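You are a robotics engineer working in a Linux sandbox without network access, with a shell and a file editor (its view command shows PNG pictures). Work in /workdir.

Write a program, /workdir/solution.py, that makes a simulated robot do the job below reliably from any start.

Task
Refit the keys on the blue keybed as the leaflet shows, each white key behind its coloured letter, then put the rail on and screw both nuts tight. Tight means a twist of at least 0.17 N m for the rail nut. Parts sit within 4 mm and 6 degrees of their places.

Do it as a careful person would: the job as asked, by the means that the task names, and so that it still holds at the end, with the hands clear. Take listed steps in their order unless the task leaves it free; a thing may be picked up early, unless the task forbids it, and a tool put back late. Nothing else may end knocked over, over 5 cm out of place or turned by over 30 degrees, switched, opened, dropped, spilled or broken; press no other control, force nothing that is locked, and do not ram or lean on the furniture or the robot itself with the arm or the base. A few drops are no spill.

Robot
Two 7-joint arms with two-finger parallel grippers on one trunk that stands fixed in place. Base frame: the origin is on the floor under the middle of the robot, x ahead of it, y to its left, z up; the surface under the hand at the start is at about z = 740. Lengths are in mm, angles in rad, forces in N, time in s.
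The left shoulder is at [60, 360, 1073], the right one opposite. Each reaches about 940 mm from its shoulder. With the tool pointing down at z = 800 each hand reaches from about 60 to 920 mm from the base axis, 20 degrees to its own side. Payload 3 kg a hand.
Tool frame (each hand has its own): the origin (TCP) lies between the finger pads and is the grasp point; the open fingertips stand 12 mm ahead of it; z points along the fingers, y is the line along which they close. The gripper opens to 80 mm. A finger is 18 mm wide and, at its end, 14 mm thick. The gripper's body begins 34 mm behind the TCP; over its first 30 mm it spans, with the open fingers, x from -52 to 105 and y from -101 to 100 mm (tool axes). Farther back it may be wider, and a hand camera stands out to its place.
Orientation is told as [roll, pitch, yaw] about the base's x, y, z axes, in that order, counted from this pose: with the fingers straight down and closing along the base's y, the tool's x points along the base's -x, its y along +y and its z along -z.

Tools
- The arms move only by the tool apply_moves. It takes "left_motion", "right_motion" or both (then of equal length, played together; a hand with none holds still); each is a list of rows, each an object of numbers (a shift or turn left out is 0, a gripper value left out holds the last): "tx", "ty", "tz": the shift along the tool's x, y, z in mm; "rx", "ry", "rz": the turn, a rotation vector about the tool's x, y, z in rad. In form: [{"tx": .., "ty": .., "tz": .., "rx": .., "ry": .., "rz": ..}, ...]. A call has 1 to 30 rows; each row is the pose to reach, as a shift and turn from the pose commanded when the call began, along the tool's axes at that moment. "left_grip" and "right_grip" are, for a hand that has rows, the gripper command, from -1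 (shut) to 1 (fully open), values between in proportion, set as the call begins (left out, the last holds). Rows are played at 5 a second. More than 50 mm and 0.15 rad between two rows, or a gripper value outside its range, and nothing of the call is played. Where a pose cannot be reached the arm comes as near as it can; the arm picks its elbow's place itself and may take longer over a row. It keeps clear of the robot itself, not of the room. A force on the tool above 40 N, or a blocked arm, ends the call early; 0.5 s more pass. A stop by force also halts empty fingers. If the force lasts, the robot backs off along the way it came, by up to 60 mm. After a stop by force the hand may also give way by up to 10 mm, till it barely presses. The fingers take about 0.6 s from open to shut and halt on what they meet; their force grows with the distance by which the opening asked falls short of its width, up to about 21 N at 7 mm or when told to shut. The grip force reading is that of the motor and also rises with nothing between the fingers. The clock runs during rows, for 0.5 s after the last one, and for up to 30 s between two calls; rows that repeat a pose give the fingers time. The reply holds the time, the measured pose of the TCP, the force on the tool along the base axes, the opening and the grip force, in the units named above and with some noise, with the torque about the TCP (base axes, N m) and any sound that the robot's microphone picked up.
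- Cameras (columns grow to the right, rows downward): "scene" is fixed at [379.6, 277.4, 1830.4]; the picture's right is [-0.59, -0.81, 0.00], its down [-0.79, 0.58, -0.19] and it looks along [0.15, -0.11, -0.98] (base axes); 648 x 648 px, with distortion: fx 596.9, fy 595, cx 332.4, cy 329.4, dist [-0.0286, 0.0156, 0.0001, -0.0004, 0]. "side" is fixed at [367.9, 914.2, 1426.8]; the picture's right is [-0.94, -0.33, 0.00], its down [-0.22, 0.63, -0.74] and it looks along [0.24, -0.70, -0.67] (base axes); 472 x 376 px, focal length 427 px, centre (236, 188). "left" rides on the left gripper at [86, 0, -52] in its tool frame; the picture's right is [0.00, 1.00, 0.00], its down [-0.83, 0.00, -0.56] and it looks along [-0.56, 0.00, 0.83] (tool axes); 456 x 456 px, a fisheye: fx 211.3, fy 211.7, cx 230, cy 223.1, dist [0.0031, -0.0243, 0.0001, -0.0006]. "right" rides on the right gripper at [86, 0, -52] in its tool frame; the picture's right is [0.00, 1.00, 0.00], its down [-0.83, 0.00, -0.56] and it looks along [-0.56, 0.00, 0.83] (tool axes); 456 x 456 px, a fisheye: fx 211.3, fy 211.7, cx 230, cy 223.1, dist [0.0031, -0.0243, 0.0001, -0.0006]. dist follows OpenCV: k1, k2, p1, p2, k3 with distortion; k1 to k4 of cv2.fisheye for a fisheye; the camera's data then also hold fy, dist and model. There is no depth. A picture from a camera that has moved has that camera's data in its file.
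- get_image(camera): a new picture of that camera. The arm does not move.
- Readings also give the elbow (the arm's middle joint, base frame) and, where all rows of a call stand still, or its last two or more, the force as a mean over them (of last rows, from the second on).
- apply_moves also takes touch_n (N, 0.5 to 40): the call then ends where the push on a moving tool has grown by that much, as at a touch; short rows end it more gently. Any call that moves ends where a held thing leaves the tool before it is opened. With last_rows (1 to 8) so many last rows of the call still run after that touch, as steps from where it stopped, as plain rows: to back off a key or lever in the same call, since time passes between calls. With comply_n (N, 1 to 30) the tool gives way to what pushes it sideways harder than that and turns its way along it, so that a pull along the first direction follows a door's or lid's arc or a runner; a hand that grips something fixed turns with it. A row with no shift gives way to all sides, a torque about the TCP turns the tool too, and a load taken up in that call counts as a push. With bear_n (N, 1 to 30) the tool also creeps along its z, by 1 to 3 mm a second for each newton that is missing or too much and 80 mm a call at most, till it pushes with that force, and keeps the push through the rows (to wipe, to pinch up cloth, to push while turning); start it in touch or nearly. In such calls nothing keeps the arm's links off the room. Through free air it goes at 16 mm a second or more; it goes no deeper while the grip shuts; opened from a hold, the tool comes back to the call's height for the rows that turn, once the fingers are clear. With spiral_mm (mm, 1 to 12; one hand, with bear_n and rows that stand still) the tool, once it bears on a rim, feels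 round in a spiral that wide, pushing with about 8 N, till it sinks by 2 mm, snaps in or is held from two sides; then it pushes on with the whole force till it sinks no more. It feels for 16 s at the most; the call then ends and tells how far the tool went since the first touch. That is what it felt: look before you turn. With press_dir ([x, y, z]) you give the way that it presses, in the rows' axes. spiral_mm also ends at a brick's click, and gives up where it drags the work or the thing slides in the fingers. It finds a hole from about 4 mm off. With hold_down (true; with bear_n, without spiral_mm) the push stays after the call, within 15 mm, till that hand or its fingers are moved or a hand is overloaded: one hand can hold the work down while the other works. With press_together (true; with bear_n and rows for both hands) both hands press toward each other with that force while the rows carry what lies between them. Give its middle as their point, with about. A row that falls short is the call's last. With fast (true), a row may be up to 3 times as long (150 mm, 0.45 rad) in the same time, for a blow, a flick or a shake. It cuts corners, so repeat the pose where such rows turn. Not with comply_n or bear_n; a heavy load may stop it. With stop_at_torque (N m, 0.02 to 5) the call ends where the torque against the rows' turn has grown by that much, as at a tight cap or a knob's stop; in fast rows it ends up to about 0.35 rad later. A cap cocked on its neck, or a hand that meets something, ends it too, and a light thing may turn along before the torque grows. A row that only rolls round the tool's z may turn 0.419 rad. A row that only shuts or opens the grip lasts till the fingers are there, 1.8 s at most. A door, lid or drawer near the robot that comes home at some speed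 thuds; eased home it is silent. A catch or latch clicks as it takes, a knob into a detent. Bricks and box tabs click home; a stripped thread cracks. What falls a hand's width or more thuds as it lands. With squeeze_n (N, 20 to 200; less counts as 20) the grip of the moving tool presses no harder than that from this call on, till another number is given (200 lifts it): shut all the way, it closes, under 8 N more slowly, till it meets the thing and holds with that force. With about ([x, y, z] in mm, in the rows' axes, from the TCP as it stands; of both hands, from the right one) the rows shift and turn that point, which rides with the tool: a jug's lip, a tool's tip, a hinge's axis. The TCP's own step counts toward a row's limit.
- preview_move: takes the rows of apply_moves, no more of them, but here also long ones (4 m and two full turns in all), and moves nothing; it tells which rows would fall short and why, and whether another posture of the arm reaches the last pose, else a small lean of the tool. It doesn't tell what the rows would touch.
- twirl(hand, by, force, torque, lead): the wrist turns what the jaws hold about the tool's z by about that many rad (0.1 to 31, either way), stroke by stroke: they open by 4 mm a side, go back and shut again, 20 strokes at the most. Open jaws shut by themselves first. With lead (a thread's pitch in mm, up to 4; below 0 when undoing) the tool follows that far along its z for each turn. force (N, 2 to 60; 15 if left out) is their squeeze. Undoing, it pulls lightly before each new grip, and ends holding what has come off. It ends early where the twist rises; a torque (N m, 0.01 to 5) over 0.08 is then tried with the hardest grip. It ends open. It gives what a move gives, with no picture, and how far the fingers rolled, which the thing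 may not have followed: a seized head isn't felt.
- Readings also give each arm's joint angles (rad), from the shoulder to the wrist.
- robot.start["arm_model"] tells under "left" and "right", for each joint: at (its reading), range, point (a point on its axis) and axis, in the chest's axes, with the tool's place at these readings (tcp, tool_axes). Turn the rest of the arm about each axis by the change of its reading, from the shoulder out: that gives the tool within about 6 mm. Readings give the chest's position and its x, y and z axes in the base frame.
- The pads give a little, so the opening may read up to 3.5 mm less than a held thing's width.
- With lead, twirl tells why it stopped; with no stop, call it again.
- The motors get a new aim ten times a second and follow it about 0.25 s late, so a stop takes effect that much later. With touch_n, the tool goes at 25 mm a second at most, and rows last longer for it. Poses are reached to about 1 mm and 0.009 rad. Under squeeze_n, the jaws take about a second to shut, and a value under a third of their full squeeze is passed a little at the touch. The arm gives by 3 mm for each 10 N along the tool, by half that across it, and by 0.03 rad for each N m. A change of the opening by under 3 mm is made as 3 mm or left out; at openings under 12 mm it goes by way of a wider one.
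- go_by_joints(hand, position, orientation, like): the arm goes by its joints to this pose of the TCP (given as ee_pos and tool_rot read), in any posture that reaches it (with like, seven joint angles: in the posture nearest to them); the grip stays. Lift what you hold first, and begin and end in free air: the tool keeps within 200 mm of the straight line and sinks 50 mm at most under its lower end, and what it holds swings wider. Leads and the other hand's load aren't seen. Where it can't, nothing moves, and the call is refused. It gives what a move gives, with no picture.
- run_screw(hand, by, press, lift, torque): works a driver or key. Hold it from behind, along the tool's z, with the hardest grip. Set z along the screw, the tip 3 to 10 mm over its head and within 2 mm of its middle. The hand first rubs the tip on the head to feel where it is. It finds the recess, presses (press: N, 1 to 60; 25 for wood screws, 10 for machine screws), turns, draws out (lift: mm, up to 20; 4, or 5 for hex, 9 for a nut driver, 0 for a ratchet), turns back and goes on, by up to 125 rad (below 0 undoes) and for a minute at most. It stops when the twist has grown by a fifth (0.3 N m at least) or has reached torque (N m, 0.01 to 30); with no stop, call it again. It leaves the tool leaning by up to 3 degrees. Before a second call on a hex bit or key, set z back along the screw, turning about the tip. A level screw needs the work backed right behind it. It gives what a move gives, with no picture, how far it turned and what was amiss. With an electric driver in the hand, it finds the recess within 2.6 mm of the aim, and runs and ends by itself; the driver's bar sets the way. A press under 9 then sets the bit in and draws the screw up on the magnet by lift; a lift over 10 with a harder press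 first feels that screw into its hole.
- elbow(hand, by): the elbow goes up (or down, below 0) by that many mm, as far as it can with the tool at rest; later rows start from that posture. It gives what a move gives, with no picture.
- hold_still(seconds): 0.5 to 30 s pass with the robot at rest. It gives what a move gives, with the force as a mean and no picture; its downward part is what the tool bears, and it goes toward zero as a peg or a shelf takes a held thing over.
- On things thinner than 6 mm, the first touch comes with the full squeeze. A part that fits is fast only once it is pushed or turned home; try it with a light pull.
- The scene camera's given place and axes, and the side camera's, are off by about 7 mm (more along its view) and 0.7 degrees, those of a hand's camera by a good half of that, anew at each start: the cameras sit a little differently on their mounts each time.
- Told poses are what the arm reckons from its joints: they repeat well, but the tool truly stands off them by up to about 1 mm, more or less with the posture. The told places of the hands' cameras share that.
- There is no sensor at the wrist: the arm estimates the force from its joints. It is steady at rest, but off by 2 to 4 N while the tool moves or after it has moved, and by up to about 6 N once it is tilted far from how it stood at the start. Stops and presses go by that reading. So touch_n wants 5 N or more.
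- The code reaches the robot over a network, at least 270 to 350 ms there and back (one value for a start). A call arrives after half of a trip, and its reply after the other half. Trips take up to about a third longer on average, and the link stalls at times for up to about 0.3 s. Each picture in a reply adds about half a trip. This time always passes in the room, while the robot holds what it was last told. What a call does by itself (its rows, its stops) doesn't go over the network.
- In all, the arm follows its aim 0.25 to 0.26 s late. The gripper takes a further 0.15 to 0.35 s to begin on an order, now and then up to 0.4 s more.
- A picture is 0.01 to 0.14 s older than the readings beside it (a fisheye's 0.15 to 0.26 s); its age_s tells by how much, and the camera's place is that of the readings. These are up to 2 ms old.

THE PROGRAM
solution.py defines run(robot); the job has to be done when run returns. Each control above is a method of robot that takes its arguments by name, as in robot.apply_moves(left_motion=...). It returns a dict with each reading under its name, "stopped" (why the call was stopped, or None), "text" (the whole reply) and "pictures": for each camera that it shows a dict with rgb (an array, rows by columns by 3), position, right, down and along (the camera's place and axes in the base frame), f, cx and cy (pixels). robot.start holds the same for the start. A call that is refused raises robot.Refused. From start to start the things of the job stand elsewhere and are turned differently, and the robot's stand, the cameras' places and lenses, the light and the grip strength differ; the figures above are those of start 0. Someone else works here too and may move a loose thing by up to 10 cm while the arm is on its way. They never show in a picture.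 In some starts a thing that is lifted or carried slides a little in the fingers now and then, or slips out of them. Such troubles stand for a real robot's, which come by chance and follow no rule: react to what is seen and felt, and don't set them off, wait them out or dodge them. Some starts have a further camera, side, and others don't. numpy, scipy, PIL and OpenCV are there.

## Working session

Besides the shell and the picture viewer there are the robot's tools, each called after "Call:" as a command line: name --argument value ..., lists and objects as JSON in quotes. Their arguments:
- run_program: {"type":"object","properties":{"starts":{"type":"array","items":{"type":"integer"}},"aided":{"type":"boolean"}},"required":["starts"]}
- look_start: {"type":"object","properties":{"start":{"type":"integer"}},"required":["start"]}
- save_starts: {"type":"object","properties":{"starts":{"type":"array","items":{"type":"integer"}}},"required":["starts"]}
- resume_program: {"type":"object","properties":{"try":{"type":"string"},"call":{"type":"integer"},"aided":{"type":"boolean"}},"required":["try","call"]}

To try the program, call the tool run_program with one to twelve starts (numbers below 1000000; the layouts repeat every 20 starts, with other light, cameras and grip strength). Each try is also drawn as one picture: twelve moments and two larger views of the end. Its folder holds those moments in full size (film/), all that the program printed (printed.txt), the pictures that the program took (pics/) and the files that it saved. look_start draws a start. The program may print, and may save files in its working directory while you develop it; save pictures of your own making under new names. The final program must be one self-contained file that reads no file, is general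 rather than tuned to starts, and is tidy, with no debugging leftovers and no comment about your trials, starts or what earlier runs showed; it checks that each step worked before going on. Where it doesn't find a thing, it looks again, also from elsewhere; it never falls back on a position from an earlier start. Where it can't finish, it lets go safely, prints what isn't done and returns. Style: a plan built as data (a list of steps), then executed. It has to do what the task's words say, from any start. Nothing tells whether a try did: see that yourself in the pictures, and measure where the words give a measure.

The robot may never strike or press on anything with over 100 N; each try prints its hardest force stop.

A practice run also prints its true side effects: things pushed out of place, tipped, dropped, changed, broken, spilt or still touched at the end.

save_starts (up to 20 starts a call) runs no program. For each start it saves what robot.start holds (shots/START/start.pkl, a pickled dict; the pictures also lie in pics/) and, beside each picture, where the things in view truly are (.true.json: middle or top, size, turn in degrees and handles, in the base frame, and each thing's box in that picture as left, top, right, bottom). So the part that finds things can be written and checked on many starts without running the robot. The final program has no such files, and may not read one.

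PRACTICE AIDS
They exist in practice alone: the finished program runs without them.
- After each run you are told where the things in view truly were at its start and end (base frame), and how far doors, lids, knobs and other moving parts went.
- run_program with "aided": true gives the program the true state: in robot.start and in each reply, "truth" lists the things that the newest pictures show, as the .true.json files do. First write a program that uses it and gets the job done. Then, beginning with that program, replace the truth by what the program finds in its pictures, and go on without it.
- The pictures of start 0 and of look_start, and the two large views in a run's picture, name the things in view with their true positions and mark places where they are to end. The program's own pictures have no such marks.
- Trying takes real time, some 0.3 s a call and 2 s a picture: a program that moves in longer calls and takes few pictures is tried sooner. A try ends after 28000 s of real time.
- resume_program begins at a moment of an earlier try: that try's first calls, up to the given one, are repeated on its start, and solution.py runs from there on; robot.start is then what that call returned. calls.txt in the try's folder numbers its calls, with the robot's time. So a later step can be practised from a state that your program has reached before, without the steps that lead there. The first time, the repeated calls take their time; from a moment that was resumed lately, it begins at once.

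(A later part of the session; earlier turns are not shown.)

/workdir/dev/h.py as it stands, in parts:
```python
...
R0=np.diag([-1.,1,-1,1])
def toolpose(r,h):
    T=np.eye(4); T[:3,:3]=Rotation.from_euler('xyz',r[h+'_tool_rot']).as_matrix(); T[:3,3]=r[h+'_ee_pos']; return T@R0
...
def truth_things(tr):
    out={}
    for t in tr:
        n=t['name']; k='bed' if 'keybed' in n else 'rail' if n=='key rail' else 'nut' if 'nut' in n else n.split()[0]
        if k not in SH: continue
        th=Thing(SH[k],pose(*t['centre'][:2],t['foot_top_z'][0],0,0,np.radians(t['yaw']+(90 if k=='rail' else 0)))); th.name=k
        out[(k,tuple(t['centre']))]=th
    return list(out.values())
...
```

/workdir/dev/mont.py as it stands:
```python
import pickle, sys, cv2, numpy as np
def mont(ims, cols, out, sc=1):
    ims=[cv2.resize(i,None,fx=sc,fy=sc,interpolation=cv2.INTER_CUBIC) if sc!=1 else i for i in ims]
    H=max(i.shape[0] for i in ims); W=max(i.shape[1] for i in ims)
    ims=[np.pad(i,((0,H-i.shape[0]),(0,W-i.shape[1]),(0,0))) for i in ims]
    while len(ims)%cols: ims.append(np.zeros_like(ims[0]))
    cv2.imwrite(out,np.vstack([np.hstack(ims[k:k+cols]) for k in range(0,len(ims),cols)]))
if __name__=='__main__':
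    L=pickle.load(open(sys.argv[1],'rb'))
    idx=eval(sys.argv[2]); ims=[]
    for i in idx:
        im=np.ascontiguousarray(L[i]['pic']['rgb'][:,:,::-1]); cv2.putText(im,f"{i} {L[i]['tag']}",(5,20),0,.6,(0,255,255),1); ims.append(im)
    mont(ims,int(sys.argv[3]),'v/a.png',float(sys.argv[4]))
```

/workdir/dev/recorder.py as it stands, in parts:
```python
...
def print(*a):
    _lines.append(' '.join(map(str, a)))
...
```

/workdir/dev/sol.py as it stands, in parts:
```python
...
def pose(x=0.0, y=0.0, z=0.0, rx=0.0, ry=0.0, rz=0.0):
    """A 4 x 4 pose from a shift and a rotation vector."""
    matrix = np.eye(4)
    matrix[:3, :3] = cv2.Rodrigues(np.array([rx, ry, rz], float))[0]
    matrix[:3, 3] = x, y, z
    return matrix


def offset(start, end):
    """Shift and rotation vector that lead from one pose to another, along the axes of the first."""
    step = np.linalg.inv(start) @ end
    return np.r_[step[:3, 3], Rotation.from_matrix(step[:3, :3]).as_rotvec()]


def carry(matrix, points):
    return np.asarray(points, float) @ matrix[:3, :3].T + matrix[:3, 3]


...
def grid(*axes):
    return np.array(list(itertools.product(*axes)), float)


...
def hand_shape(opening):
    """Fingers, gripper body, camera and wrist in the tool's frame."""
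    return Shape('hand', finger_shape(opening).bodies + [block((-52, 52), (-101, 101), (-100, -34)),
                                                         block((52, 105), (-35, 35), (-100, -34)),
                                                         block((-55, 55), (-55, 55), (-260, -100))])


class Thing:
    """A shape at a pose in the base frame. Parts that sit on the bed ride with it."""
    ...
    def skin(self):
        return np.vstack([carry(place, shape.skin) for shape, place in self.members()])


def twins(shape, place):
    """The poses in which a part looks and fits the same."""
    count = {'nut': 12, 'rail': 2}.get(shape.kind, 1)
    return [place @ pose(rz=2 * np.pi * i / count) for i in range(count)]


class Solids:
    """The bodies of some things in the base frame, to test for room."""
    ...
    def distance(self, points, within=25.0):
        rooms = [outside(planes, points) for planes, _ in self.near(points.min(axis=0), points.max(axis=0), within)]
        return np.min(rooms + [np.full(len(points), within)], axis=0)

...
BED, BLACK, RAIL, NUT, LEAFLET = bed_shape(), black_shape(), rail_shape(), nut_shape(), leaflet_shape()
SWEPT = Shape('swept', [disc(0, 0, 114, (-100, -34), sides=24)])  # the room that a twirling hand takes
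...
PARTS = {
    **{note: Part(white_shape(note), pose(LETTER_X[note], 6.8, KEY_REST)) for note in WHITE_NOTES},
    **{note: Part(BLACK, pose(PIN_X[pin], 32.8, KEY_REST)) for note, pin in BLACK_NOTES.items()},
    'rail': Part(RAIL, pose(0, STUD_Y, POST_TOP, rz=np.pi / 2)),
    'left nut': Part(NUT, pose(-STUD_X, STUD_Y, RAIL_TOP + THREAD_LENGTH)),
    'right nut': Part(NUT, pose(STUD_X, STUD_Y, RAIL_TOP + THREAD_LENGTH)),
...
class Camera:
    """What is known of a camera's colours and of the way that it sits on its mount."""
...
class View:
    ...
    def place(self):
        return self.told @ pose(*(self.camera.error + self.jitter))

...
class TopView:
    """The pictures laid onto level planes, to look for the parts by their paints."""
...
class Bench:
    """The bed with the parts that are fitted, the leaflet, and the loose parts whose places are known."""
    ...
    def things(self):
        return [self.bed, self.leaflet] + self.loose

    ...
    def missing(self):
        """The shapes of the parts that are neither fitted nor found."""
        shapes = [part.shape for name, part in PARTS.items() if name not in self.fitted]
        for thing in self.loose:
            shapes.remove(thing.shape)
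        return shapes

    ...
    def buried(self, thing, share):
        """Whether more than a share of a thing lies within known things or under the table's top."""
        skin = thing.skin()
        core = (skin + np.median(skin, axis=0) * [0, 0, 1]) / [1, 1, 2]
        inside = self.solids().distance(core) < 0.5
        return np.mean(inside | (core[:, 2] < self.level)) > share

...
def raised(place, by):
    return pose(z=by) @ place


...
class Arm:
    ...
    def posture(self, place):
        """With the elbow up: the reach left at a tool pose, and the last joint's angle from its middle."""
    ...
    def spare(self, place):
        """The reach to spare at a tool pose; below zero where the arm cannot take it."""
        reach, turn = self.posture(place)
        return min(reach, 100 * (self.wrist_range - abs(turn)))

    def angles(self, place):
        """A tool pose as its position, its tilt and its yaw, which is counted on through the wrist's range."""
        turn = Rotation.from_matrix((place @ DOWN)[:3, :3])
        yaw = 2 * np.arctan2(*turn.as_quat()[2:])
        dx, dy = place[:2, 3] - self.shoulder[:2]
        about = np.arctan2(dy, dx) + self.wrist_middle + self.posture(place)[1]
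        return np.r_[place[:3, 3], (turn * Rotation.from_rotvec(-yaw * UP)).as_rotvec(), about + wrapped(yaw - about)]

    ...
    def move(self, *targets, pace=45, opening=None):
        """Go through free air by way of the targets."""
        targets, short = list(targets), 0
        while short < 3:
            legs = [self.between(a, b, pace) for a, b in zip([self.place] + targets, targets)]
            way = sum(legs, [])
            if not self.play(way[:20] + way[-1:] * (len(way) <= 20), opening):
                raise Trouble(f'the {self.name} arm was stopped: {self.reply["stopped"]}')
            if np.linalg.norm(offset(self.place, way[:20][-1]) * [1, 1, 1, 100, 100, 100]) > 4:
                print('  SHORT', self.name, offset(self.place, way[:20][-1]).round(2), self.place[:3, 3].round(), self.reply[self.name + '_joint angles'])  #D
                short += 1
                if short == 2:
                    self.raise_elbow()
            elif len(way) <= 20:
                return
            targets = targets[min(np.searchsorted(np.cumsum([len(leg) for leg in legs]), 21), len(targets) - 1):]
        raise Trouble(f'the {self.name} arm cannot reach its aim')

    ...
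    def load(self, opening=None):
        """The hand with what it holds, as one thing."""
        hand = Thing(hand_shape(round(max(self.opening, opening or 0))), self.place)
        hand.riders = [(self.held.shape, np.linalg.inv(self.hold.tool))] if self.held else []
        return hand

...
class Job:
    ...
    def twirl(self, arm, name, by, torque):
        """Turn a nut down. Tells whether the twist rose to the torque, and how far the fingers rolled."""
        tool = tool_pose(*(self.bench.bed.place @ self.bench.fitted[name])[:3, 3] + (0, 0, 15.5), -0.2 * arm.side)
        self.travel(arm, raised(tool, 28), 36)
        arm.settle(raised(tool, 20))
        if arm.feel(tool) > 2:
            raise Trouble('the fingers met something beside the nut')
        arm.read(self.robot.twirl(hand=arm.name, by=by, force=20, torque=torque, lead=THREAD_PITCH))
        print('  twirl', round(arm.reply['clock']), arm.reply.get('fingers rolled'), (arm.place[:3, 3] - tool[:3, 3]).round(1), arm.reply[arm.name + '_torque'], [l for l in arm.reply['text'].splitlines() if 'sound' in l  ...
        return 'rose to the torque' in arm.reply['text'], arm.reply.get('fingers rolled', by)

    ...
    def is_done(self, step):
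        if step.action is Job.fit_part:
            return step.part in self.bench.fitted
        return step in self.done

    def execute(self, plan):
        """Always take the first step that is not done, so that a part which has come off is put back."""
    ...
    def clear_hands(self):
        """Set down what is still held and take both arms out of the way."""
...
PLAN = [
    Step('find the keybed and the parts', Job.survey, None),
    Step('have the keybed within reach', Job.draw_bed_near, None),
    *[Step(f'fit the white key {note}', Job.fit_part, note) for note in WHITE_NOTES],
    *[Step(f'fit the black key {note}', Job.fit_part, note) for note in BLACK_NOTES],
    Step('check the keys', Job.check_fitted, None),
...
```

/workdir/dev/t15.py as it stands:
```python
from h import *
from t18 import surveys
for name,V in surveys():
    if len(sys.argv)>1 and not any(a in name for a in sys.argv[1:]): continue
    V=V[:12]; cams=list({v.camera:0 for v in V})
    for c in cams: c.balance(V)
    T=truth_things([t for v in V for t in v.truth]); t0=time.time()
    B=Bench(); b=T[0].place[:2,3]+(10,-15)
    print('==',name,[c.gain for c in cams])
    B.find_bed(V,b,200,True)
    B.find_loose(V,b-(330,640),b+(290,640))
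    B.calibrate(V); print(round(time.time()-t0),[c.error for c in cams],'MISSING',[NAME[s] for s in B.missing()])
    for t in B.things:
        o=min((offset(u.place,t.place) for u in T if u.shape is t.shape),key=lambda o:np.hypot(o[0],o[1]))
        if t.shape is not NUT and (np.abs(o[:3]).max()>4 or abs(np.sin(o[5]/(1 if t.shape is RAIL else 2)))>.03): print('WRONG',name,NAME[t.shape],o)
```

```bash
cd /workdir; cat dev/mock.py; cat dev/recorder.py; cat build.py; cat dev/h.py
```

```text
"""Kinematic stand-in for the robot: perfect moves, truth instead of vision. Catches logic errors and collisions."""
import sys, pickle, json, builtins, traceback
sys.path.insert(0,'/workdir/dev')
import sol
from h import *
class Refused(Exception): pass
class Mock:
    Refused=Refused
    def __init__(s,layout,events=()):
        s.start=pickle.load(open(f'/workdir/shots/{layout}/start.pkl','rb')); s.start.setdefault('stopped',None)
        tr={}
        for f in glob.glob(f'/workdir/shots/{layout}/pics/*.true.json'):
            j=json.load(open(f))
            for t in (j['things'] if isinstance(j,dict) else j): tr[t['name'],tuple(t['centre'])]=t
        s.things=truth_things(tr.values()); s.bed=[t for t in s.things if t.shape is BED][0]
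        nut=[t for t in s.things if t.shape is NUT][0]; s.things.append(Thing(NUT,nut.place@pose(55))); s.things[-1].name='nut'
        s.tool={h:toolpose(s.start,h) for h in ('left','right')}; s.open={h:80. for h in s.tool}; s.held={h:None for h in s.tool}
        s.clock=0; s.calls=0; s.pics=0; s.warn=[]; s.events=list(events); s.carries=0; s.turned={}; s.worst=99
        s.pic=dict(s.start['pictures']['left']); s.pic['rgb']=np.zeros((8,8,3),np.uint8)
    def reply(s,stopped=None,text=''):
        r=dict(clock=s.clock,stopped=stopped,text=text or stopped or '',pictures={c:s.pic for c in('left','right','scene')}); s.calls+=1
        for h,T in s.tool.items():
            r[h+'_ee_pos']=T[:3,3].tolist(); r[h+'_tool_rot']=Rotation.from_matrix((T@R0)[:3,:3]).as_euler('xyz').tolist(); r[h+'_width']=s.open[h]; r[h+'_force']=[0,0,0]
        return r
    def get_image(s,camera): s.clock+=.5; s.pics+=1; return s.reply()
    def hold_still(s,seconds): s.clock+=seconds; return s.reply()
    def say(s,m):
        m=f'{s.step}: {m}'
        if m not in s.warn: s.warn.append(m)
    def grip(s,h,w):
        T=s.tool[h]
        if s.held[h] and w>s.open[h]+1:
            t=s.held[h][0]; s.held[h]=None
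            if not any(v and v[0] is t for v in s.held.values()): s.drop(t)
        if w<s.open[h] and not s.held[h]:
            for t in s.things:
                p=grid(np.linspace(-9,9,7),np.arange(-s.open[h]/2,s.open[h]/2,.5),np.linspace(-8,12,11)); p=p[t.distance(carry(T,p))<0]
                if len(p) and np.ptp(p[:,1])>w:
                    s.held[h]=(t,np.linalg.inv(T)@t.place); s.open[h]=np.ptp(p[:,1])+.2; s.carries+=1; s.way=0; return
        if not s.held[h]: s.open[h]=w
    def drop(s,t):
        if t is s.bed: return
        for n,(sh,seat) in PARTS.items():
            for tw in twins(sh,s.bed.place@seat):
                o=offset(tw,t.place)
                if sh is t.shape and np.abs(o[:2]).max()<2 and -2<o[2]<16 and np.abs(o[3:5 if sh is NUT else 6]).max()<.05:
                    t.place=raised(tw,6*(sh is NUT)); t.seat=n; return
        low=t.skin()[:,2].min()
        if low>756: s.say(f'released in the air at {low:.0f}')
        t.place=raised(t.place,s.floor(t)-low)
    def floor(s,t): return 749 if abs(t.place[1,3]-s.bed.place[1,3])>150 else 740
    def hits(s,h):
        t=s.held[h] and s.held[h][0]
        others=[o for o in s.things if o is not t and np.linalg.norm(o.place[:3,3]-s.tool[h][:3,3])<330]
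        hand=Thing(hand_shape(round(s.open[h])),s.tool[h]); out=[]
        if hand.skin()[:,2].min()<740: out.append('hand-table')
        out+=[f'hand-{o.name}' for o in others if hand.gap([o])<-.3]
        g='left' if h=='right' else 'right'
        if hand.gap([Thing(hand_shape(round(s.open[g])),s.tool[g])])<3: out.append('hand-hand')
        if t and t is not s.bed:
            if t.skin()[:,2].min()<s.floor(t)-1: out.append('held-floor')
            out+=[f'held-{o.name}' for o in others if t.gap([o])<-2.1 and not (t.shape in (RAIL,NUT) and o is s.bed and abs(offset(s.bed.place,t.place)[1]-82)<3)]
        return out
    def apply_moves(s,left_motion=None,right_motion=None,left_grip=None,right_grip=None,touch_n=None,**kw):
        stop=None
        for h,rows,g in (('left',left_motion,left_grip),('right',right_motion,right_grip)):
            if not rows: continue
            if not 1<=len(rows)<=30: raise Refused('rows')
            P=[s.tool[h]]+[s.tool[h]@pose(*[r.get(k,0) for k in('tx','ty','tz','rx','ry','rz')]) for r in rows]
            for a,b in zip(P,P[1:]):
                o=offset(a,b)
                if np.linalg.norm(o[:3])>50 or np.linalg.norm(o[3:])>.15: s.say('row too long'); raise Refused('long')
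            if g is not None: s.grip(h,40*(g+1))
            s.clock+=1
            for a,b in zip(P,P[1:]):
                o=offset(a,b); d=np.linalg.norm(o[:3]); n=int(d/(2 if touch_n else 15))+1; s.clock+=max(.2,d/25 if touch_n else 0)
                sp=s.arms[h].spare(b); s.worst=min(s.worst,sp)
                if sp<0: s.say(f'{h} out of reach')
                for i in range(1,n+1):
                    s.tool[h]=a@pose(*o*i/n)
                    if s.held[h]:
                        t,rel=s.held[h]; t.place=s.tool[h]@rel; s.way+=d/n
                        for e in s.events:
                            if e[0]==s.carries and s.way>e[1] and t is not s.bed:
                                s.events.remove(e); s.held[h]=None; s.open[h]=0; e[2](s,t); return s.reply('the held thing left the tool')
                    hit=s.hits(h) if s.tool[h][2,3]<960 or s.held['left'] or s.held['right'] else []
                    if hit:
                        if hit!=['held-floor'] or not touch_n: s.say(f'{h} {hit} touch={touch_n}')
                        if touch_n: return s.reply('the force on the tool changed')
        return s.reply()
    def twirl(s,hand,by,lead,**kw):
        t=min((t for t in s.things if t.shape is NUT),key=lambda t:np.linalg.norm(t.place[:3,3]-s.tool[hand][:3,3]))
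        left=37.5-s.turned.get(t,0); d=min(by,left); s.turned[t]=s.turned.get(t,0)+d; t.place=raised(t.place,-d/6.25); s.tool[hand]=raised(s.tool[hand],-d/10); s.clock+=4*d+3; s.open[hand]=32
        return s.reply(None,'stopped: the twist at the wrist rose to the torque asked for' if left<by else 'twirled')
def install(m):
    def track(self,thing,views,doubt,*a,**k):
        c=[(np.abs(offset(thing.place,tw)*[1,1,1,60,30,60]).max(),tw) for t in m.things if t.shape is thing.shape for tw in twins(t.shape,t.place)]
        if thing.shape is NUT: c=[(np.abs(thing.place[:3,3]-tw[:3,3]).max()+30*np.abs(thing.place[:3,2]-tw[:3,2]).max()+.01*d,tw) for d,tw in c]
        d,tw=min(c,key=lambda c:c[0]); ok=d<max(8,3*max(doubt[:3])); thing.match=.9*ok
        if ok: thing.place=tw.copy()
        return ok
    def find_bed(self,*a,**k): self.bed.place=m.bed.place.copy(); self.bed.match=.9; return True
    def find_loose(self,views,low,high,*a,**k):
        for t in m.things:
            if t.shape in self.missing() and (t.place[:2,3]>low).all() and (t.place[:2,3]<high).all() and not self.buried(t,.3) and not any(np.abs(u.place-t.place).max()<5 for u in self.loose):
                self.loose.append(Thing(t.shape,t.place.copy()))
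    Bench.track=track; Bench.find_bed=find_bed; Bench.find_loose=find_loose; Bench.calibrate=lambda *a:None; Camera.balance=lambda *a:None
    TopView.search=lambda self,thing,count:[m.bed.place.copy()]
    trays=[pose(*np.median([t.place[:3,3] for t in m.things if t.shape is not BED and sg*(t.place[1,3]-m.bed.place[1,3])>0 and t.shape.kind=='white'],axis=0)) for sg in(1,-1)]
    def paint_at(self,paint,p):
        d=np.min([np.max(np.abs(p[:,:2]-T[:2,3]-(48,0))-(142,135),axis=1) for T in trays],axis=0)
        return 1.*(d<-3) if paint=='mat' else 1.*((d>8)&(p[:,0]>trays[0][0,3]-130)&(p[:,0]<trays[0][0,3]+220))
    TopView.paint_at=paint_at
def trial(layout,events=(),verbose=False,steps=None):
    m=Mock(layout,events); install(m); lines=[]
    sol.print=lambda *a:lines.append(' '.join(map(str,a)))
    job=Job(m); m.arms={a.name:a for a in job.arms}; m.job=job; ok=True
    try:
        for st in (PLAN if steps is None else [PLAN[i] for i in steps]):
            m.step=st.title
            if not job.do(st): ok=False; break
        job.clear_hands()
    except Exception: lines.append('CRASH: '+traceback.format_exc()[-600:]); ok=False
    print(layout,'OK' if ok else 'FAILED',len(m.things),'things, seated',len({getattr(t,'seat',0) for t in m.things}-{0}),'clock',round(m.clock),'calls',m.calls,'pics',m.pics,'carries',m.carries,'spare',round(m.worst),m.warn,[l[:700] for l in lines if l[0]!=' ' and ': ' in l][:8],flush=True)
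    if verbose: print('\n'.join(l[:170] for l in lines))
    return m
if __name__=='__main__':
    for l in eval(sys.argv[1]): trial(l,verbose=len(sys.argv)>2)


# ---- development only: record what the program saw and believed
import pickle as _pickle, time as _time
_LOG = dict(views=[], tracks=[], notes=[])
_SHN = {PARTS[n].shape: (p if n in WHITE_NOTES else PARTS[n].shape.kind) for n in PARTS for p in [WHITE_NOTES.get(n, (0, 0))[1]]}
_SHN[BED] = 'bed'; _SHN[LEAFLET] = 'leaflet'
def _dump(t): return (_SHN[t.shape], t.place.copy(), [(_SHN[s], p.copy()) for s, p in t.riders], t.match)
class _Robot:
    def __init__(s, robot): s.r, s.start, s.Refused, s.n, s.truth = robot, robot.start, robot.Refused, 0, None
    def __getattr__(s, k): return getattr(s.r, k)
    def get_image(s, camera):
        r = s.r.get_image(camera=camera); s.n += 1; s.truth = r.get('truth'); _LOG['robot'] = (s.n, s.truth, None); return r
_view_init = View.__init__
def _init(self, picture, camera, tool=None, opening=0.0):
    _view_init(self, picture, camera, tool, opening)
    self.index = len(_LOG['views']); n, truth, clock = _LOG.get('robot', (0, None, 0))
    _LOG['views'].append(dict(n=n, truth=truth, clock=clock, tool=tool, opening=opening, error=camera.error.copy(), gain=camera.gain.copy(), step=_step()))
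View.__init__ = _init
_track = Bench.track
def _tr(self, thing, views, doubt, *a, **k):
    import sys
    case = dict(by=sys._getframe(1).f_code.co_name, step=_step(), thing=_dump(thing), others=[_dump(t) for t in self.things if t is not thing], views=[v.index for v in views], doubt=doubt, errors=[v.camera.error.copy() for v in views])
    ok = _track(self, thing, views, doubt, *a, **k)
    case.update(ok=ok, after=_dump(thing)); _LOG['tracks'].append(case)
    return ok
Bench.track = _tr
_ji = Job.__init__
def _j(self, robot):
    _ji(self, robot); _LOG_JOB[:] = [self]
Job.__init__ = _j
_LOG_JOB = []
def _step(): return str(getattr(_LOG_JOB[0], 'step', None)) if _LOG_JOB else None
_fl = Bench.find_loose
def _f(self, views, low, high, *a, **k):
    _LOG.setdefault('finds', []).append(dict(views=[v.index for v in views], errors=[v.camera.error.copy() for v in views], low=low, high=high, things=[_dump(t) for t in self.things], fitted=dict(self.fitted), step=_step(), fallen=bool(a)))
    return _fl(self, views, low, high, *a, **k)
Bench.find_loose = _f
import builtins as _b, traceback as _tb
_lines = []
def print(*a):
    _lines.append(' '.join(map(str, a)))
_run = run
def run(robot):
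    t = _time.time(); c = _time.process_time()
    try: _run(_Robot(robot))
    except Exception:
        print(_tb.format_exc()); _b.print(_tb.format_exc()[-420:])
    finally:
        open('log.txt', 'w').write('\n'.join(_lines) + '\n')
        _b.print('\n'.join(l[:110] for l in _lines if l[:1] not in ' T' and ': ' in l)[-700:])
        _b.print('real', round(_time.time() - t), 'cpu', round(_time.process_time() - c))
        _pickle.dump(_LOG, open('rec.pkl', 'wb'))
import sys, glob, re
final = 'final' in sys.argv
src = ''.join(open(f).read() for f in sorted(glob.glob('/workdir/src/*.py')))
if final:
    src = ''.join(l for l in src.splitlines(True) if not l.rstrip().endswith('#D'))
    src = re.sub(r'\n{4,}', '\n\n\n', src)
open('/workdir/dev/sol.py', 'w').write(src)
for extra in sys.argv[1:]:
    if extra.endswith('.py'): src += open(extra).read()
if not final: src += open('/workdir/dev/recorder.py').read()
if 'lib' not in sys.argv: open('/workdir/solution.py', 'w').write(src.rstrip() + '\n')
print(len(src.splitlines()), 'lines')
import sys, pickle, time, json, glob
sys.path.insert(0,'/workdir/dev')
from sol import *
from mont import mont
np.set_printoptions(precision=3,suppress=True,linewidth=170)
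R0=np.diag([-1.,1,-1,1])
def toolpose(r,h):
    T=np.eye(4); T[:3,:3]=Rotation.from_euler('xyz',r[h+'_tool_rot']).as_matrix(); T[:3,3]=r[h+'_ee_pos']; return T@R0
def load(run):
    L=pickle.load(open(f'/workdir/runs/{run}/log.pkl','rb')); cams={c:Camera() for c in ('left','right','scene')}
    V=[View(l['pic'],cams[l['cam']],*((toolpose(l['read'],l['cam']),l['read'][l['cam']+'_width']) if l['cam']!='scene' else ())) for l in L]
    return L,V,cams
SH={p:PARTS[n].shape for n,(_,p) in WHITE_NOTES.items()}; SH.update(black=BLACK,bed=BED,rail=RAIL,nut=NUT,leaflet=LEAFLET); NAME={v:k for k,v in SH.items()}
def truth_things(tr):
    out={}
    for t in tr:
        n=t['name']; k='bed' if 'keybed' in n else 'rail' if n=='key rail' else 'nut' if 'nut' in n else n.split()[0]
        if k not in SH: continue
        th=Thing(SH[k],pose(*t['centre'][:2],t['foot_top_z'][0],0,0,np.radians(t['yaw']+(90 if k=='rail' else 0)))); th.name=k
        out[(k,tuple(t['centre']))]=th
    return list(out.values())
def draw(v,things,others=(),sc=2,reach=1.5,gain=1):
    im=cv2.resize(np.clip(255*(v.rgb[:,:,::-1]/255)**(1/gain),0,255).astype(np.uint8),None,fx=sc,fy=sc,interpolation=cv2.INTER_CUBIC)
    for t in things:
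        m=v.marks(t,list(things)+list(others))
        if not len(m.points): continue
        f,s=v.find_edges(m,reach)
        for p,q,w,k in zip(m.pixels,f,s,m.scale):
            ok=w>.5 and np.linalg.norm(p-q)<k
            cv2.circle(im,tuple(np.round(((p+.5)*sc-.5)*4).astype(int)),5,(0,255,0) if ok else (0,255,255) if w>.5 else (0,0,255),-1,cv2.LINE_AA,2)
    return im
def undump(d):
    t=Thing(SH[d[0]],d[1]); t.riders=[(SH[s],p) for s,p in d[2]]; t.match=d[3]; t.name=d[0]; return t
class Rec:
    def __init__(s,run):
        s.run=run; s.log=pickle.load(open(f'/workdir/runs/{run}/rec.pkl','rb')); s.tracks=s.log['tracks']
        s.files=[f[:-4] for f in sorted(glob.glob(f'/workdir/runs/{run}/pics/*.png'),key=lambda f:int(f.split('/')[-1].split('_')[0])) if '/000_' not in f]
        s.cams={c:Camera() for c in ('left','right','scene')}
    def view(s,i,error=None):
        m=s.log['views'][i]; f=s.files[m['n']-1]; j=json.load(open(f+'.json')); j['rgb']=cv2.imread(f+'.png')[:,:,::-1]
        name=f.split('_')[-1]
        if error is None: c=s.cams[name]
        else: c=Camera(); c.error=error; c.gain=s.gain(name)
        v=View(j,c,m['tool'],m['opening']); v.truth=m['truth']; v.name=name; v.file=f; return v
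    def gain(s,name):
        if not hasattr(s,'gains'):
            s.gains={}; cams=s.cams; s.cams={c:Camera() for c in cams}; V=[s.view(i) for i in range(1,13)]
            for n in ('left','right'): s.cams[n].balance(V); s.gains[n]=s.cams[n].gain
            s.cams=cams
        return s.gains[name]
    def case(s,k):
        c=s.tracks[k]
        return undump(c['thing']),[undump(o) for o in c['others']],[s.view(i,e) for i,e in zip(c['views'],c['errors'])],c
def bright(v,sc=1,gain=1.0): return cv2.resize(np.clip(255*(v.rgb[:,:,::-1]/255)**(1/gain),0,255).astype(np.uint8),None,fx=sc,fy=sc,interpolation=cv2.INTER_CUBIC)
```

```bash
cd /workdir; cat dev/t24.py; cat dev/t28.py; cat dev/s15.sh; python3 build.py lib; cd dev; timeout 400 python3 t24.py 2>&1 | tail -22 | cut -c1-150
```

```text
# leaflet: fit a leaning rectangle to the paper mask in scene + side pictures
from h import *
from scipy.optimize import least_squares, minimize
def corners(p):
    x,y,yaw,tilt,W,H,z0=p
    T=pose(x,y,740+z0,rz=yaw)
    return carry(T,[(0,W/2,0),(0,-W/2,0),(H*np.cos(tilt),-W/2,H*np.sin(tilt)),(H*np.cos(tilt),W/2,H*np.sin(tilt))])
ims=[]
for k in range(20):
    S=pickle.load(open(f'/workdir/shots/{k}/start.pkl','rb'))
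    V=[View(S['pictures'][c],Camera()) for c in ('scene','side','left','right')]
    tr=json.load(open(f'/workdir/shots/{k}/pics/000_scene.true.json'))['things']+json.load(open(f'/workdir/shots/{k}/pics/000_side.true.json'))['things']
    bed=[t for t in tr if 'keybed' in t['name']][0]
    for v in V: v.camera.balance([v])
    M=[cv2.GaussianBlur(v.paint_map('white'),(0,0),1.5) for v in V]
    def score(p):
        c=corners(p); s=0
        t=np.linspace(0.03,0.97,40)[:,None]; mid=c.mean(0)
        P=np.vstack([c[i]*(1-t)+c[(i+1)%4]*t for i in range(4)])
        nrm=np.vstack([np.repeat(unit((c[i]+c[(i+1)%4])/2-mid)[None],40,0) for i in range(4)])
        for v,m in zip(V,M):
            a=v.project(P-nrm*4); b=v.project(P+nrm*4); ok=v.shows(P)
            s+=((sample(m,a[None])[0]-sample(m,b[None])[0])*ok).sum()
        return s
    rng=np.random.default_rng(0); best=None
    for rep in range(3):
        p=np.array([bed['centre'][0]+160,bed['centre'][1],0,0.9,420,297,2.]); sg=np.array([30,50,0.12,0.08,0,0,0]); 
        for it in range(9):
            c=p+rng.normal(size=(150,7))*sg; c[0]=p; sc=np.array([score(q) for q in c]); p=c[sc.argmax()]; sg=sg*0.62
            if it==3: sg[4:6]=8
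        if best is None or sc.max()>best[0]: best=sc.max(),p
    p=best[1]; B=pose(*bed['centre'][:2],740,rz=np.radians(bed['yaw'])); c=carry(np.linalg.inv(B),corners(p))
    print(k,round(best[0]),p.round(2),'bed',bed['centre'][:2],bed['yaw'],'base corners in bed frame',c[:2,:2].round().ravel())
    if k in (0,4,7,19):
        im=bright(V[0]); cv2.polylines(im,[V[0].project(corners(p)).astype(np.int32)],True,(0,0,255),1); ims.append(cv2.resize(im,(400,400)))
cv2.imwrite('/workdir/v/a.png',np.hstack(ims))
from h import *
S=pickle.load(open('/workdir/shots/0/start.pkl','rb')); S['stopped']=None
class R: start=S
for name in ('left','right'):
    M=S['arm_model'][name]; a=Arm(R,name)
    def fk(q):
        T=np.eye(4)
        for ax,p,d in zip(M['axis'],M['point'],np.subtract(q,M['at'])):
            T=T@pose(*p)@pose(0,0,0,*(np.array(ax)*d))@pose(*-np.array(p))
        return pose(*S['chest position'])@T@pose(*-np.array(S['chest position']))@a.place
    rng=np.random.default_rng(0); E=[]
    for i in range(400):
        q=np.array([rng.uniform(-1,1),rng.uniform(-.3,1),0,rng.uniform(.7,2.4),rng.uniform(-1.5,1.5),rng.uniform(.5,1.9),rng.uniform(-3.5,2)])
        T=fk(q); r,t=a.posture(T); E.append((wrapped(t+a.wrist_middle-q[6]),-T[2,2]))
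    E=np.array(E); print(name,np.percentile(np.abs(E[:,0]),[50,90,99]))
    t0=time.time(); [a.posture(T) for i in range(1000)]; print(time.time()-t0,'ms')
cd /workdir/dev; (python3 t15.py $1 > /tmp/a.txt 2>&1 & python3 t15.py $2 > /tmp/b.txt 2>&1; wait); cat /tmp/a.txt /tmp/b.txt | grep -oE "MISSING.*|WRONG.*|Error.*" | tr '\n' ' '; cat /tmp/a.txt /tmp/b.txt | python3 -c "
import sys,re,collections
d=collections.defaultdict(list)
for l in sys.stdin:
    w=l.split()
    if w[:1]==['found']: d[w[2],w[1]].append(float(w[-2]))
    if w[:1]==['bed']: d['bed','True'].append(float(w[-1]))
for k in sorted(d): print(k,len(d[k]),sorted(d[k])[:6] if k[1]=='True' else sorted(d[k])[-6:])
"
1624 lines
0 164 [884.2  128.01  -0.15   1.   425.39 297.3    2.  ] bed [689.0, 141.0] -94.0 base corners in bed frame [-213.  213.  211.  178.]
1 231 [921.52 205.68  -0.15   1.08 418.39 304.78   2.  ] bed [749.0, 195.0] -95.0 base corners in bed frame [-234.  184.  183.  158.]
2 151 [802.05 -29.26   0.01   1.05 422.6  302.3    2.  ] bed [651.0, 1.0] -96.0 base corners in bed frame [-196.  129.  224.  178.]
3 168 [934.51  33.69  -0.01   1.   423.09 297.68   2.  ] bed [717.0, 44.0] -92.0 base corners in bed frame [-209.  212.  214.  223.]
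4 184 [931.74  -7.21  -0.13   0.97 430.05 297.61   2.  ] bed [748.0, -14.0] -92.0 base corners in bed frame [-227.  203.  201.  164.]
5 178 [809.7   99.29   0.03   1.03 421.83 298.56   2.  ] bed [658.0, 86.0] -91.0 base corners in bed frame [-227.  141.  195.  162.]
6 218 [812.73  24.54  -0.08   1.05 420.77 305.61   2.  ] bed [626.0, 61.0] -90.0 base corners in bed frame [-173.  204.  246.  169.]
7 170 [764.43 200.55  -0.04   0.96 425.43 291.98   2.  ] bed [587.0, 198.0] 8.0 base corners in bed frame [ 214.  187.  138. -231.]
8 121 [876.77  53.89  -0.06   0.92 423.93 288.94   2.  ] bed [659.0, 51.0] -99.0 base corners in bed frame [-248.  194.  174.  236.]
9 155 [779.91 168.88   0.1    0.88 426.75 280.59   2.  ] bed [584.0, 203.0] -95.0 base corners in bed frame [-193.  159.  227.  237.]
10 196 [768.88 159.67  -0.02   1.06 416.47 307.92   2.  ] bed [604.0, 151.0] -81.0 base corners in bed frame [-188.  200.  222.  128.]
11 204 [773.27 203.04  -0.01   1.01 421.03 295.67   2.  ] bed [604.0, 214.0] -88.0 base corners in bed frame [-193.  178.  227.  159.]
12 179 [791.4   22.04  -0.12   1.08 412.48 302.88   2.  ] bed [560.0, -17.0] -91.0 base corners in bed frame [-248.  251.  162.  210.]
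13 184 [929.55  78.53   0.05   1.06 424.76 305.57   2.  ] bed [738.0, 111.0] -93.0 base corners in bed frame [-189.  171.  234.  215.]
14 185 [898.25  12.04   0.07   1.03 423.04 296.37   2.  ] bed [704.0, 35.0] -90.0 base corners in bed frame [-188.  180.  234.  208.]
15 238 [870.62  57.16   0.08   1.07 418.33 306.47   2.  ] bed [692.0, 101.0] -88.0 base corners in bed frame [-159.  168.  259.  186.]
16 174 [759.55  38.37  -0.08   1.05 413.61 298.96   2.  ] bed [555.0, 59.0] -95.0 base corners in bed frame [-204.  204.  210.  207.]
17 154 [905.64  71.38   0.01   1.05 424.77 304.39   2.  ] bed [676.0, 100.0] -87.0 base corners in bed frame [-172.  237.  253.  219.]
18 140 [784.44 114.69   0.07   1.04 408.37 300.3    2.  ] bed [602.0, 150.0] -92.0 base corners in bed frame [-174.  162.  232.  205.]
19 195 [767.79 120.85   0.13   1.03 419.76 298.39   2.  ] bed [601.0, 149.0] -97.0 base corners in bed frame [-196.  117.  211.  221.]
```

```bash
cd /workdir; cat > dev/leaflets.py <<'E'
LEAF={0:(884.2,128.0,-.15),1:(921.5,205.7,-.15),2:(802,-29.3,.01),3:(934.5,33.7,-.01),4:(931.7,-7.2,-.13),5:(809.7,99.3,.03),6:(812.7,24.5,-.08),7:(764.4,200.6,-.04),8:(876.8,53.9,-.06),9:(779.9,168.9,.1),10:(768.9,159.7,-.02),11:(773.3,203,-.01),12:(791.4,22,-.12),13:(929.6,78.5,.05),14:(898.3,12,.07),15:(870.6,57.2,.08),16:(759.6,38.4,-.08),17:(905.6,71.4,.01),18:(784.4,114.7,.07),19:(767.8,120.9,.13)}
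E
cat > dev/mock.py <<'E'
"""Kinematic stand-in for the robot: perfect moves, truth instead of vision. Catches logic errors and collisions."""
import sys, pickle, json, builtins, traceback
sys.path.insert(0,'/workdir/dev')
import sol
from h import *
from leaflets import LEAF
class Refused(Exception): pass
def gap(a,b,within=5): return Solids([a]).gap(b,within)
class Mock:
    Refused=Refused
    def __init__(s,layout,events=()):
        s.start=pickle.load(open(f'/workdir/shots/{layout}/start.pkl','rb')); s.start.setdefault('stopped',None)
        tr={}
        for f in glob.glob(f'/workdir/shots/{layout}/pics/*.true.json'):
            j=json.load(open(f))
            for t in (j['things'] if isinstance(j,dict) else j): tr[t['name'],tuple(t['centre'])]=t
        s.things=truth_things(tr.values()); s.bed=[t for t in s.things if t.shape is BED][0]
        nut=[t for t in s.things if t.shape is NUT][0]; s.things.append(Thing(NUT,nut.place@pose(55))); s.things[-1].name='nut'
        x,y,yaw=LEAF[layout]; s.leaflet=Thing(LEAFLET,pose(x,y,740,rz=yaw)); s.leaflet.name='leaflet'; s.things.append(s.leaflet)
        s.trays=[pose(*np.median([t.place[:3,3] for t in s.things if sg*(t.place[1,3]-s.bed.place[1,3])>0 and t.shape.kind=='white'],axis=0)) for sg in(1,-1)]
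        s.tool={h:toolpose(s.start,h) for h in ('left','right')}; s.open={h:80. for h in s.tool}; s.held={h:None for h in s.tool}
        s.clock=0; s.calls=0; s.pics=0; s.warn=[]; s.events=list(events); s.carries=0; s.turned={}; s.worst=99; s.way=0; s.hooks=[]
        s.pic=dict(s.start['pictures']['left']); s.pic['rgb']=np.zeros((8,8,3),np.uint8)
    def reply(s,stopped=None,text=''):
        r=dict(clock=s.clock,stopped=stopped,text=text or stopped or '',pictures={c:s.pic for c in('left','right','scene')}); s.calls+=1
        for h,T in s.tool.items():
            r[h+'_ee_pos']=T[:3,3].tolist(); r[h+'_tool_rot']=Rotation.from_matrix((T@R0)[:3,:3]).as_euler('xyz').tolist(); r[h+'_width']=s.open[h]; r[h+'_force']=r[h+'_torque']=[0,0,0]
            r[h+'_elbow']=s.arms[h].shoulder+(0,0,300); r[h+'_joint angles']=[0]*7
        for k in list(s.hooks):
            if k(s): s.hooks.remove(k)
        return r
    def get_image(s,camera): s.clock+=.5; s.pics+=1; return s.reply()
    def hold_still(s,seconds): s.clock+=seconds; return s.reply()
    def elbow(s,**k): return s.reply()
    def say(s,m):
        m=f'{s.job.step}: {m}'
        if m not in s.warn: s.warn.append(m)
    def grip(s,h,w):
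        T=s.tool[h]
        if s.held[h] and w>s.open[h]+1:
            t=s.held[h][0]; s.held[h]=None
            if not any(v and v[0] is t for v in s.held.values()): s.drop(t)
        if w<s.open[h] and not s.held[h]:
            for t in s.things:
                p=grid(np.linspace(-9,9,7),np.arange(-s.open[h]/2,s.open[h]/2,.5),np.linspace(-8,12,11)); p=p[Solids([t]).distance(carry(T,p))<0]
                if len(p) and np.ptp(p[:,1])>w:
                    s.held[h]=(t,np.linalg.inv(T)@t.place); s.open[h]=np.ptp(p[:,1])+.2; s.carries+=1; s.way=0; t.seat=0; return
        if not s.held[h]: s.open[h]=w
    def drop(s,t):
        if t is s.bed: return
        for n,(sh,seat) in PARTS.items():
            for tw in twins(sh,s.bed.place@seat):
                o=offset(tw,t.place)
                if sh is t.shape and np.abs(o[:2]).max()<2 and -2<o[2]<16 and np.abs(o[3:5 if sh is NUT else 6]).max()<.05:
                    t.place=tw; t.seat=n; return
        low=t.skin()[:,2].min()
        if low>s.floor(t)+7: s.say(f'released in the air at {low:.0f}')
        t.place=raised(t.place,s.floor(t)-low)
    def on_tray(s,p): return np.min([np.max(np.abs(p[:,:2]-T[:2,3]-(48,0))-(142,135),axis=1) for T in s.trays],axis=0)
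    def floor(s,t): return 749 if s.on_tray(t.place[None,:3,3])[0]<0 else 740
    def hits(s,h):
        t=s.held[h] and s.held[h][0]
        others=[o for o in s.things if o is not t and np.linalg.norm(o.place[:3,3]-s.tool[h][:3,3])<(330 if o is not s.leaflet else 600)]
        hand=Thing(hand_shape(round(s.open[h])),s.tool[h]); out=[]; H=Solids([hand])
        if hand.skin()[:,2].min()<740: out.append('hand-table')
        out+=[f'hand-{o.name}' for o in others if H.gap(o,1)<-.3]
        g='left' if h=='right' else 'right'
        if H.gap(Thing(hand_shape(round(s.open[g])),s.tool[g]),3)<1: out.append('hand-hand')
        if t and t is not s.bed:
            if t.skin()[:,2].min()<s.floor(t)-1: out.append('held-floor')
            T=Solids([t])
            out+=[f'held-{o.name}' for o in others if T.gap(o,1)<-2.1 and not (o is s.bed and abs(offset(s.bed.place,t.place)[1]-PARTS_Y[t.shape.kind])<3)]
        return out
    def apply_moves(s,left_motion=None,right_motion=None,left_grip=None,right_grip=None,touch_n=None,**kw):
        stop=None
        for h,rows,g in (('left',left_motion,left_grip),('right',right_motion,right_grip)):
            if not rows: continue
            if not 1<=len(rows)<=30: raise Refused('rows')
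            P=[s.tool[h]]+[s.tool[h]@pose(*[r.get(k,0) for k in('tx','ty','tz','rx','ry','rz')]) for r in rows]
            for a,b in zip(P,P[1:]):
                o=offset(a,b)
                if np.linalg.norm(o[:3])>50 or np.linalg.norm(o[3:])>.15: s.say('row too long'); raise Refused('long')
            if g is not None: s.grip(h,40*(g+1))
            s.clock+=1
            for a,b in zip(P,P[1:]):
                o=offset(a,b); d=np.linalg.norm(o[:3]); n=int(d/(2 if touch_n else 15))+1; s.clock+=max(.2,d/25 if touch_n else 0)
                sp=s.arms[h].spare(b); s.worst=min(s.worst,sp)
                if sp<0: s.say(f'{h} out of reach')
                for i in range(1,n+1):
                    s.tool[h]=a@pose(*o*i/n)
                    if s.held[h]:
                        t,rel=s.held[h]; t.place=s.tool[h]@rel; s.way+=d/n
                        for e in s.events:
                            if e[0]==s.carries and s.way>e[1] and t is not s.bed:
                                s.events.remove(e); s.held[h]=None; s.open[h]=0; e[2](s,t); return s.reply('the held thing left the tool')
                    hit=s.hits(h)
                    if hit:
                        if hit!=['held-floor'] or not touch_n: s.say(f'{h} {hit} touch={touch_n}')
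                        if touch_n: return s.reply('the force on the tool changed')
        return s.reply()
    def twirl(s,hand,by,lead,**kw):
        t=min((t for t in s.things if t.shape is NUT),key=lambda t:np.linalg.norm(t.place[:3,3]-s.tool[hand][:3,3]))
        left=37.5-s.turned.get(t,0); d=min(by,left); s.turned[t]=s.turned.get(t,0)+d; t.place=raised(t.place,-d/6.25); s.tool[hand]=raised(s.tool[hand],-d/10); s.clock+=4*d+3; s.open[hand]=32
        if gap(s.leaflet,Thing(SWEPT,s.tool[hand]))<0: s.say('twirl-leaflet')
        r=s.reply(None,'stopped: the twist at the wrist rose to the torque asked for' if left<by else 'twirled'); r['fingers rolled']=d; return r
PARTS_Y=dict(white=6.8,black=32.8,rail=82,nut=82)
def install(m):
    def track(self,thing,views,doubt,*a,**k):
        c=[(np.abs(offset(thing.place,tw)*[1,1,1,60,30,60]).max(),tw) for t in m.things if t.shape is thing.shape for tw in twins(t.shape,t.place)]
        if thing.shape is NUT: c=[(np.abs(thing.place[:3,3]-tw[:3,3]).max()+30*np.abs(thing.place[:3,2]-tw[:3,2]).max()+.01*d,tw) for d,tw in c]
        d,tw=min(c,key=lambda c:c[0]); ok=d<max(8,3*max(doubt[:3])); thing.match=.9*ok
        if ok: thing.place=tw.copy()
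        return ok
    def find_bed(self,*a,**k): self.bed.place=m.bed.place.copy(); self.bed.match=.9; return True
    def find_loose(self,views,low,high,*a,**k):
        for t in m.things:
            if t.shape in self.missing() and (t.place[:2,3]>low).all() and (t.place[:2,3]<high).all() and not self.buried(t,.1) and not any(np.abs(u.place-t.place).max()<5 for u in self.loose):
                self.loose.append(Thing(t.shape,t.place.copy()))
    def sits(self,name,views):
        self.last=None; return any(getattr(t,'seat',0)==name for t in m.things)
    Bench.track=track; Bench.find_bed=find_bed; Bench.find_loose=find_loose; Bench.sits=sits; Bench.calibrate=lambda *a:None; Camera.balance=lambda *a:None
    TopView.search=lambda self,thing,count:[m.bed.place.copy()]
    def paint_at(self,paint,p):
        d=m.on_tray(p); x0=m.trays[0][0,3]
        return 1.*(d<-3) if paint=='mat' else 1.*((d>8)&(p[:,0]>x0-130)&(p[:,0]<x0+220))
    TopView.paint_at=paint_at
def trial(layout,events=(),verbose=False,steps=None,hooks=(),tag=''):
    m=Mock(layout,events); m.hooks=list(hooks); install(m); lines=[]; t0=time.time()
    sol.print=lambda *a:lines.append(' '.join(map(str,a)))
    job=Job(m); m.arms={a.name:a for a in job.arms}; m.job=job; plan=PLAN if steps is None else [PLAN[i] for i in steps]
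    try:
        job.execute(plan); ok=all(job.is_done(s) for s in plan); job.clear_hands()
    except Exception: lines.append('CRASH: '+traceback.format_exc()[-600:]); ok=False
    print(layout,tag,'OK' if ok else 'FAILED','seated',len({getattr(t,'seat',0) for t in m.things}-{0}),'clock',round(m.clock),'calls',m.calls,'pics',m.pics,'carries',m.carries,'spare',round(m.worst),'cpu',round(time.time()-t0),m.warn[:6],[l[:700] for l in lines if l[0]!=' ' and ': ' in l][:4],flush=True)
    if verbose: print('\n'.join(l[:170] for l in lines))
    return m
if __name__=='__main__':
    for l in eval(sys.argv[1]): trial(l,verbose=len(sys.argv)>2)
E
cd dev; sed -i 's/wrapped(t+a.wrist_middle-q\[6\])/wrapped(t+a.wrist_middle-q[6]*a.side)/' t28.py; python3 t28.py; (timeout 550 python3 mock.py "[19,7]" > /tmp/a.txt 2>&1 & timeout 550 python3 mock.py "[1,4]" > /tmp/b.txt 2>&1; wait); cat /tmp/a.txt /tmp/b.txt | cut -c1-900
```

```text
left [0.023 0.051 0.113]
0.043425798416137695 ms
right [0.023 0.05  0.114]
0.0424647331237793 ms
19  OK seated 16 clock 799 calls 302 pics 87 carries 16 spare 21 cpu 14 [] []
7  OK seated 16 clock 855 calls 302 pics 87 carries 16 spare -23 cpu 16 ['fit the white key A: left out of reach', 'fit the white key B: left out of reach'] []
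1  OK seated 16 clock 868 calls 338 pics 95 carries 19 spare 13 cpu 15 [] []
4  OK seated 16 clock 868 calls 319 pics 89 carries 17 spare 13 cpu 15 [] []
```

```bash
cd /workdir/dev; (timeout 570 python3 mock.py "[0,2,3,5,6,8,9,10]" > /tmp/a.txt 2>&1 & timeout 570 python3 mock.py "[11,12,13,14,15,16,17,18]" > /tmp/b.txt 2>&1; wait); cat /tmp/a.txt /tmp/b.txt | cut -c1-600
cat > /tmp/t.py <<'E'
import sys; sys.path.insert(0,'/workdir/dev')
import mock
from mock import *
old=Mock.say
def say(s,m):
    if 'reach' in m:
        h=m.split()[0]; a=s.arms[h]; T=s.tool[h]; builtins.print(s.job.step,h,T[:3,3].round(),a.angles(T)[3:].round(2),np.round(a.posture(T),2),a.wrist_range, bool(s.held[h]))
    old(s,m)
Mock.say=say
trial(7,steps=range(10))
E
python3 /tmp/t.py | head -20
```

```text
0  OK seated 16 clock 839 calls 317 pics 90 carries 17 spare 26 cpu 14 [] []
2  OK seated 16 clock 846 calls 310 pics 87 carries 16 spare 24 cpu 14 [] []
3  OK seated 16 clock 874 calls 329 pics 92 carries 18 spare 13 cpu 15 [] []
5  OK seated 16 clock 840 calls 317 pics 90 carries 17 spare 28 cpu 14 [] []
6  OK seated 16 clock 827 calls 307 pics 87 carries 16 spare 38 cpu 13 [] []
8  OK seated 16 clock 833 calls 308 pics 87 carries 16 spare 14 cpu 14 [] []
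9  OK seated 16 clock 790 calls 299 pics 87 carries 16 spare 25 cpu 13 [] []
10  OK seated 16 clock 808 calls 304 pics 87 carries 16 spare 20 cpu 13 [] []
11  OK seated 16 clock 782 calls 297 pics 87 carries 16 spare 30 cpu 13 [] []
12  OK seated 16 clock 805 calls 304 pics 87 carries 16 spare 43 cpu 13 [] []
13  OK seated 16 clock 867 calls 330 pics 92 carries 18 spare 13 cpu 15 [] []
14  OK seated 16 clock 851 calls 319 pics 90 carries 17 spare 14 cpu 14 [] []
15  OK seated 16 clock 845 calls 325 pics 92 carries 18 spare 19 cpu 14 [] []
16  OK seated 16 clock 799 calls 303 pics 87 carries 16 spare 40 cpu 13 [] []
17  OK seated 16 clock 853 calls 327 pics 92 carries 18 spare 12 cpu 14 [] []
18  OK seated 16 clock 793 calls 300 pics 87 carries 16 spare 14 cpu 13 [] []
fit the white key A left [ 51. 362. 855.] [-0.    0.   -0.    1.71] [620.82  -0.36] 2.86234 False
fit the white key A left [ 84. 337. 855.] [-0.    0.01 -0.    1.59] [596.23   3.07] 2.86234 False
fit the white key B left [ 52. 362. 855.] [-0.   -0.    0.    1.71] [622.35  -0.38] 2.86234 False
fit the white key B left [ 82. 331. 855.] [-0.    0.01  0.   -4.68] [593.75  -3.01] 2.86234 False
fit the white key B left [111. 300. 855.] [-0.    0.01  0.    1.5 ] [550.48   3.09] 2.86234 False
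fit the white key B left [140. 270. 855.] [-0.    0.02  0.    1.39] [682.16   3.  ] 2.86234 False
7  OK seated 8 clock 268 calls 145 pics 45 carries 8 spare -23 cpu 7 ['fit the white key A: left out of reach', 'fit the white key B: left out of reach'] []
```

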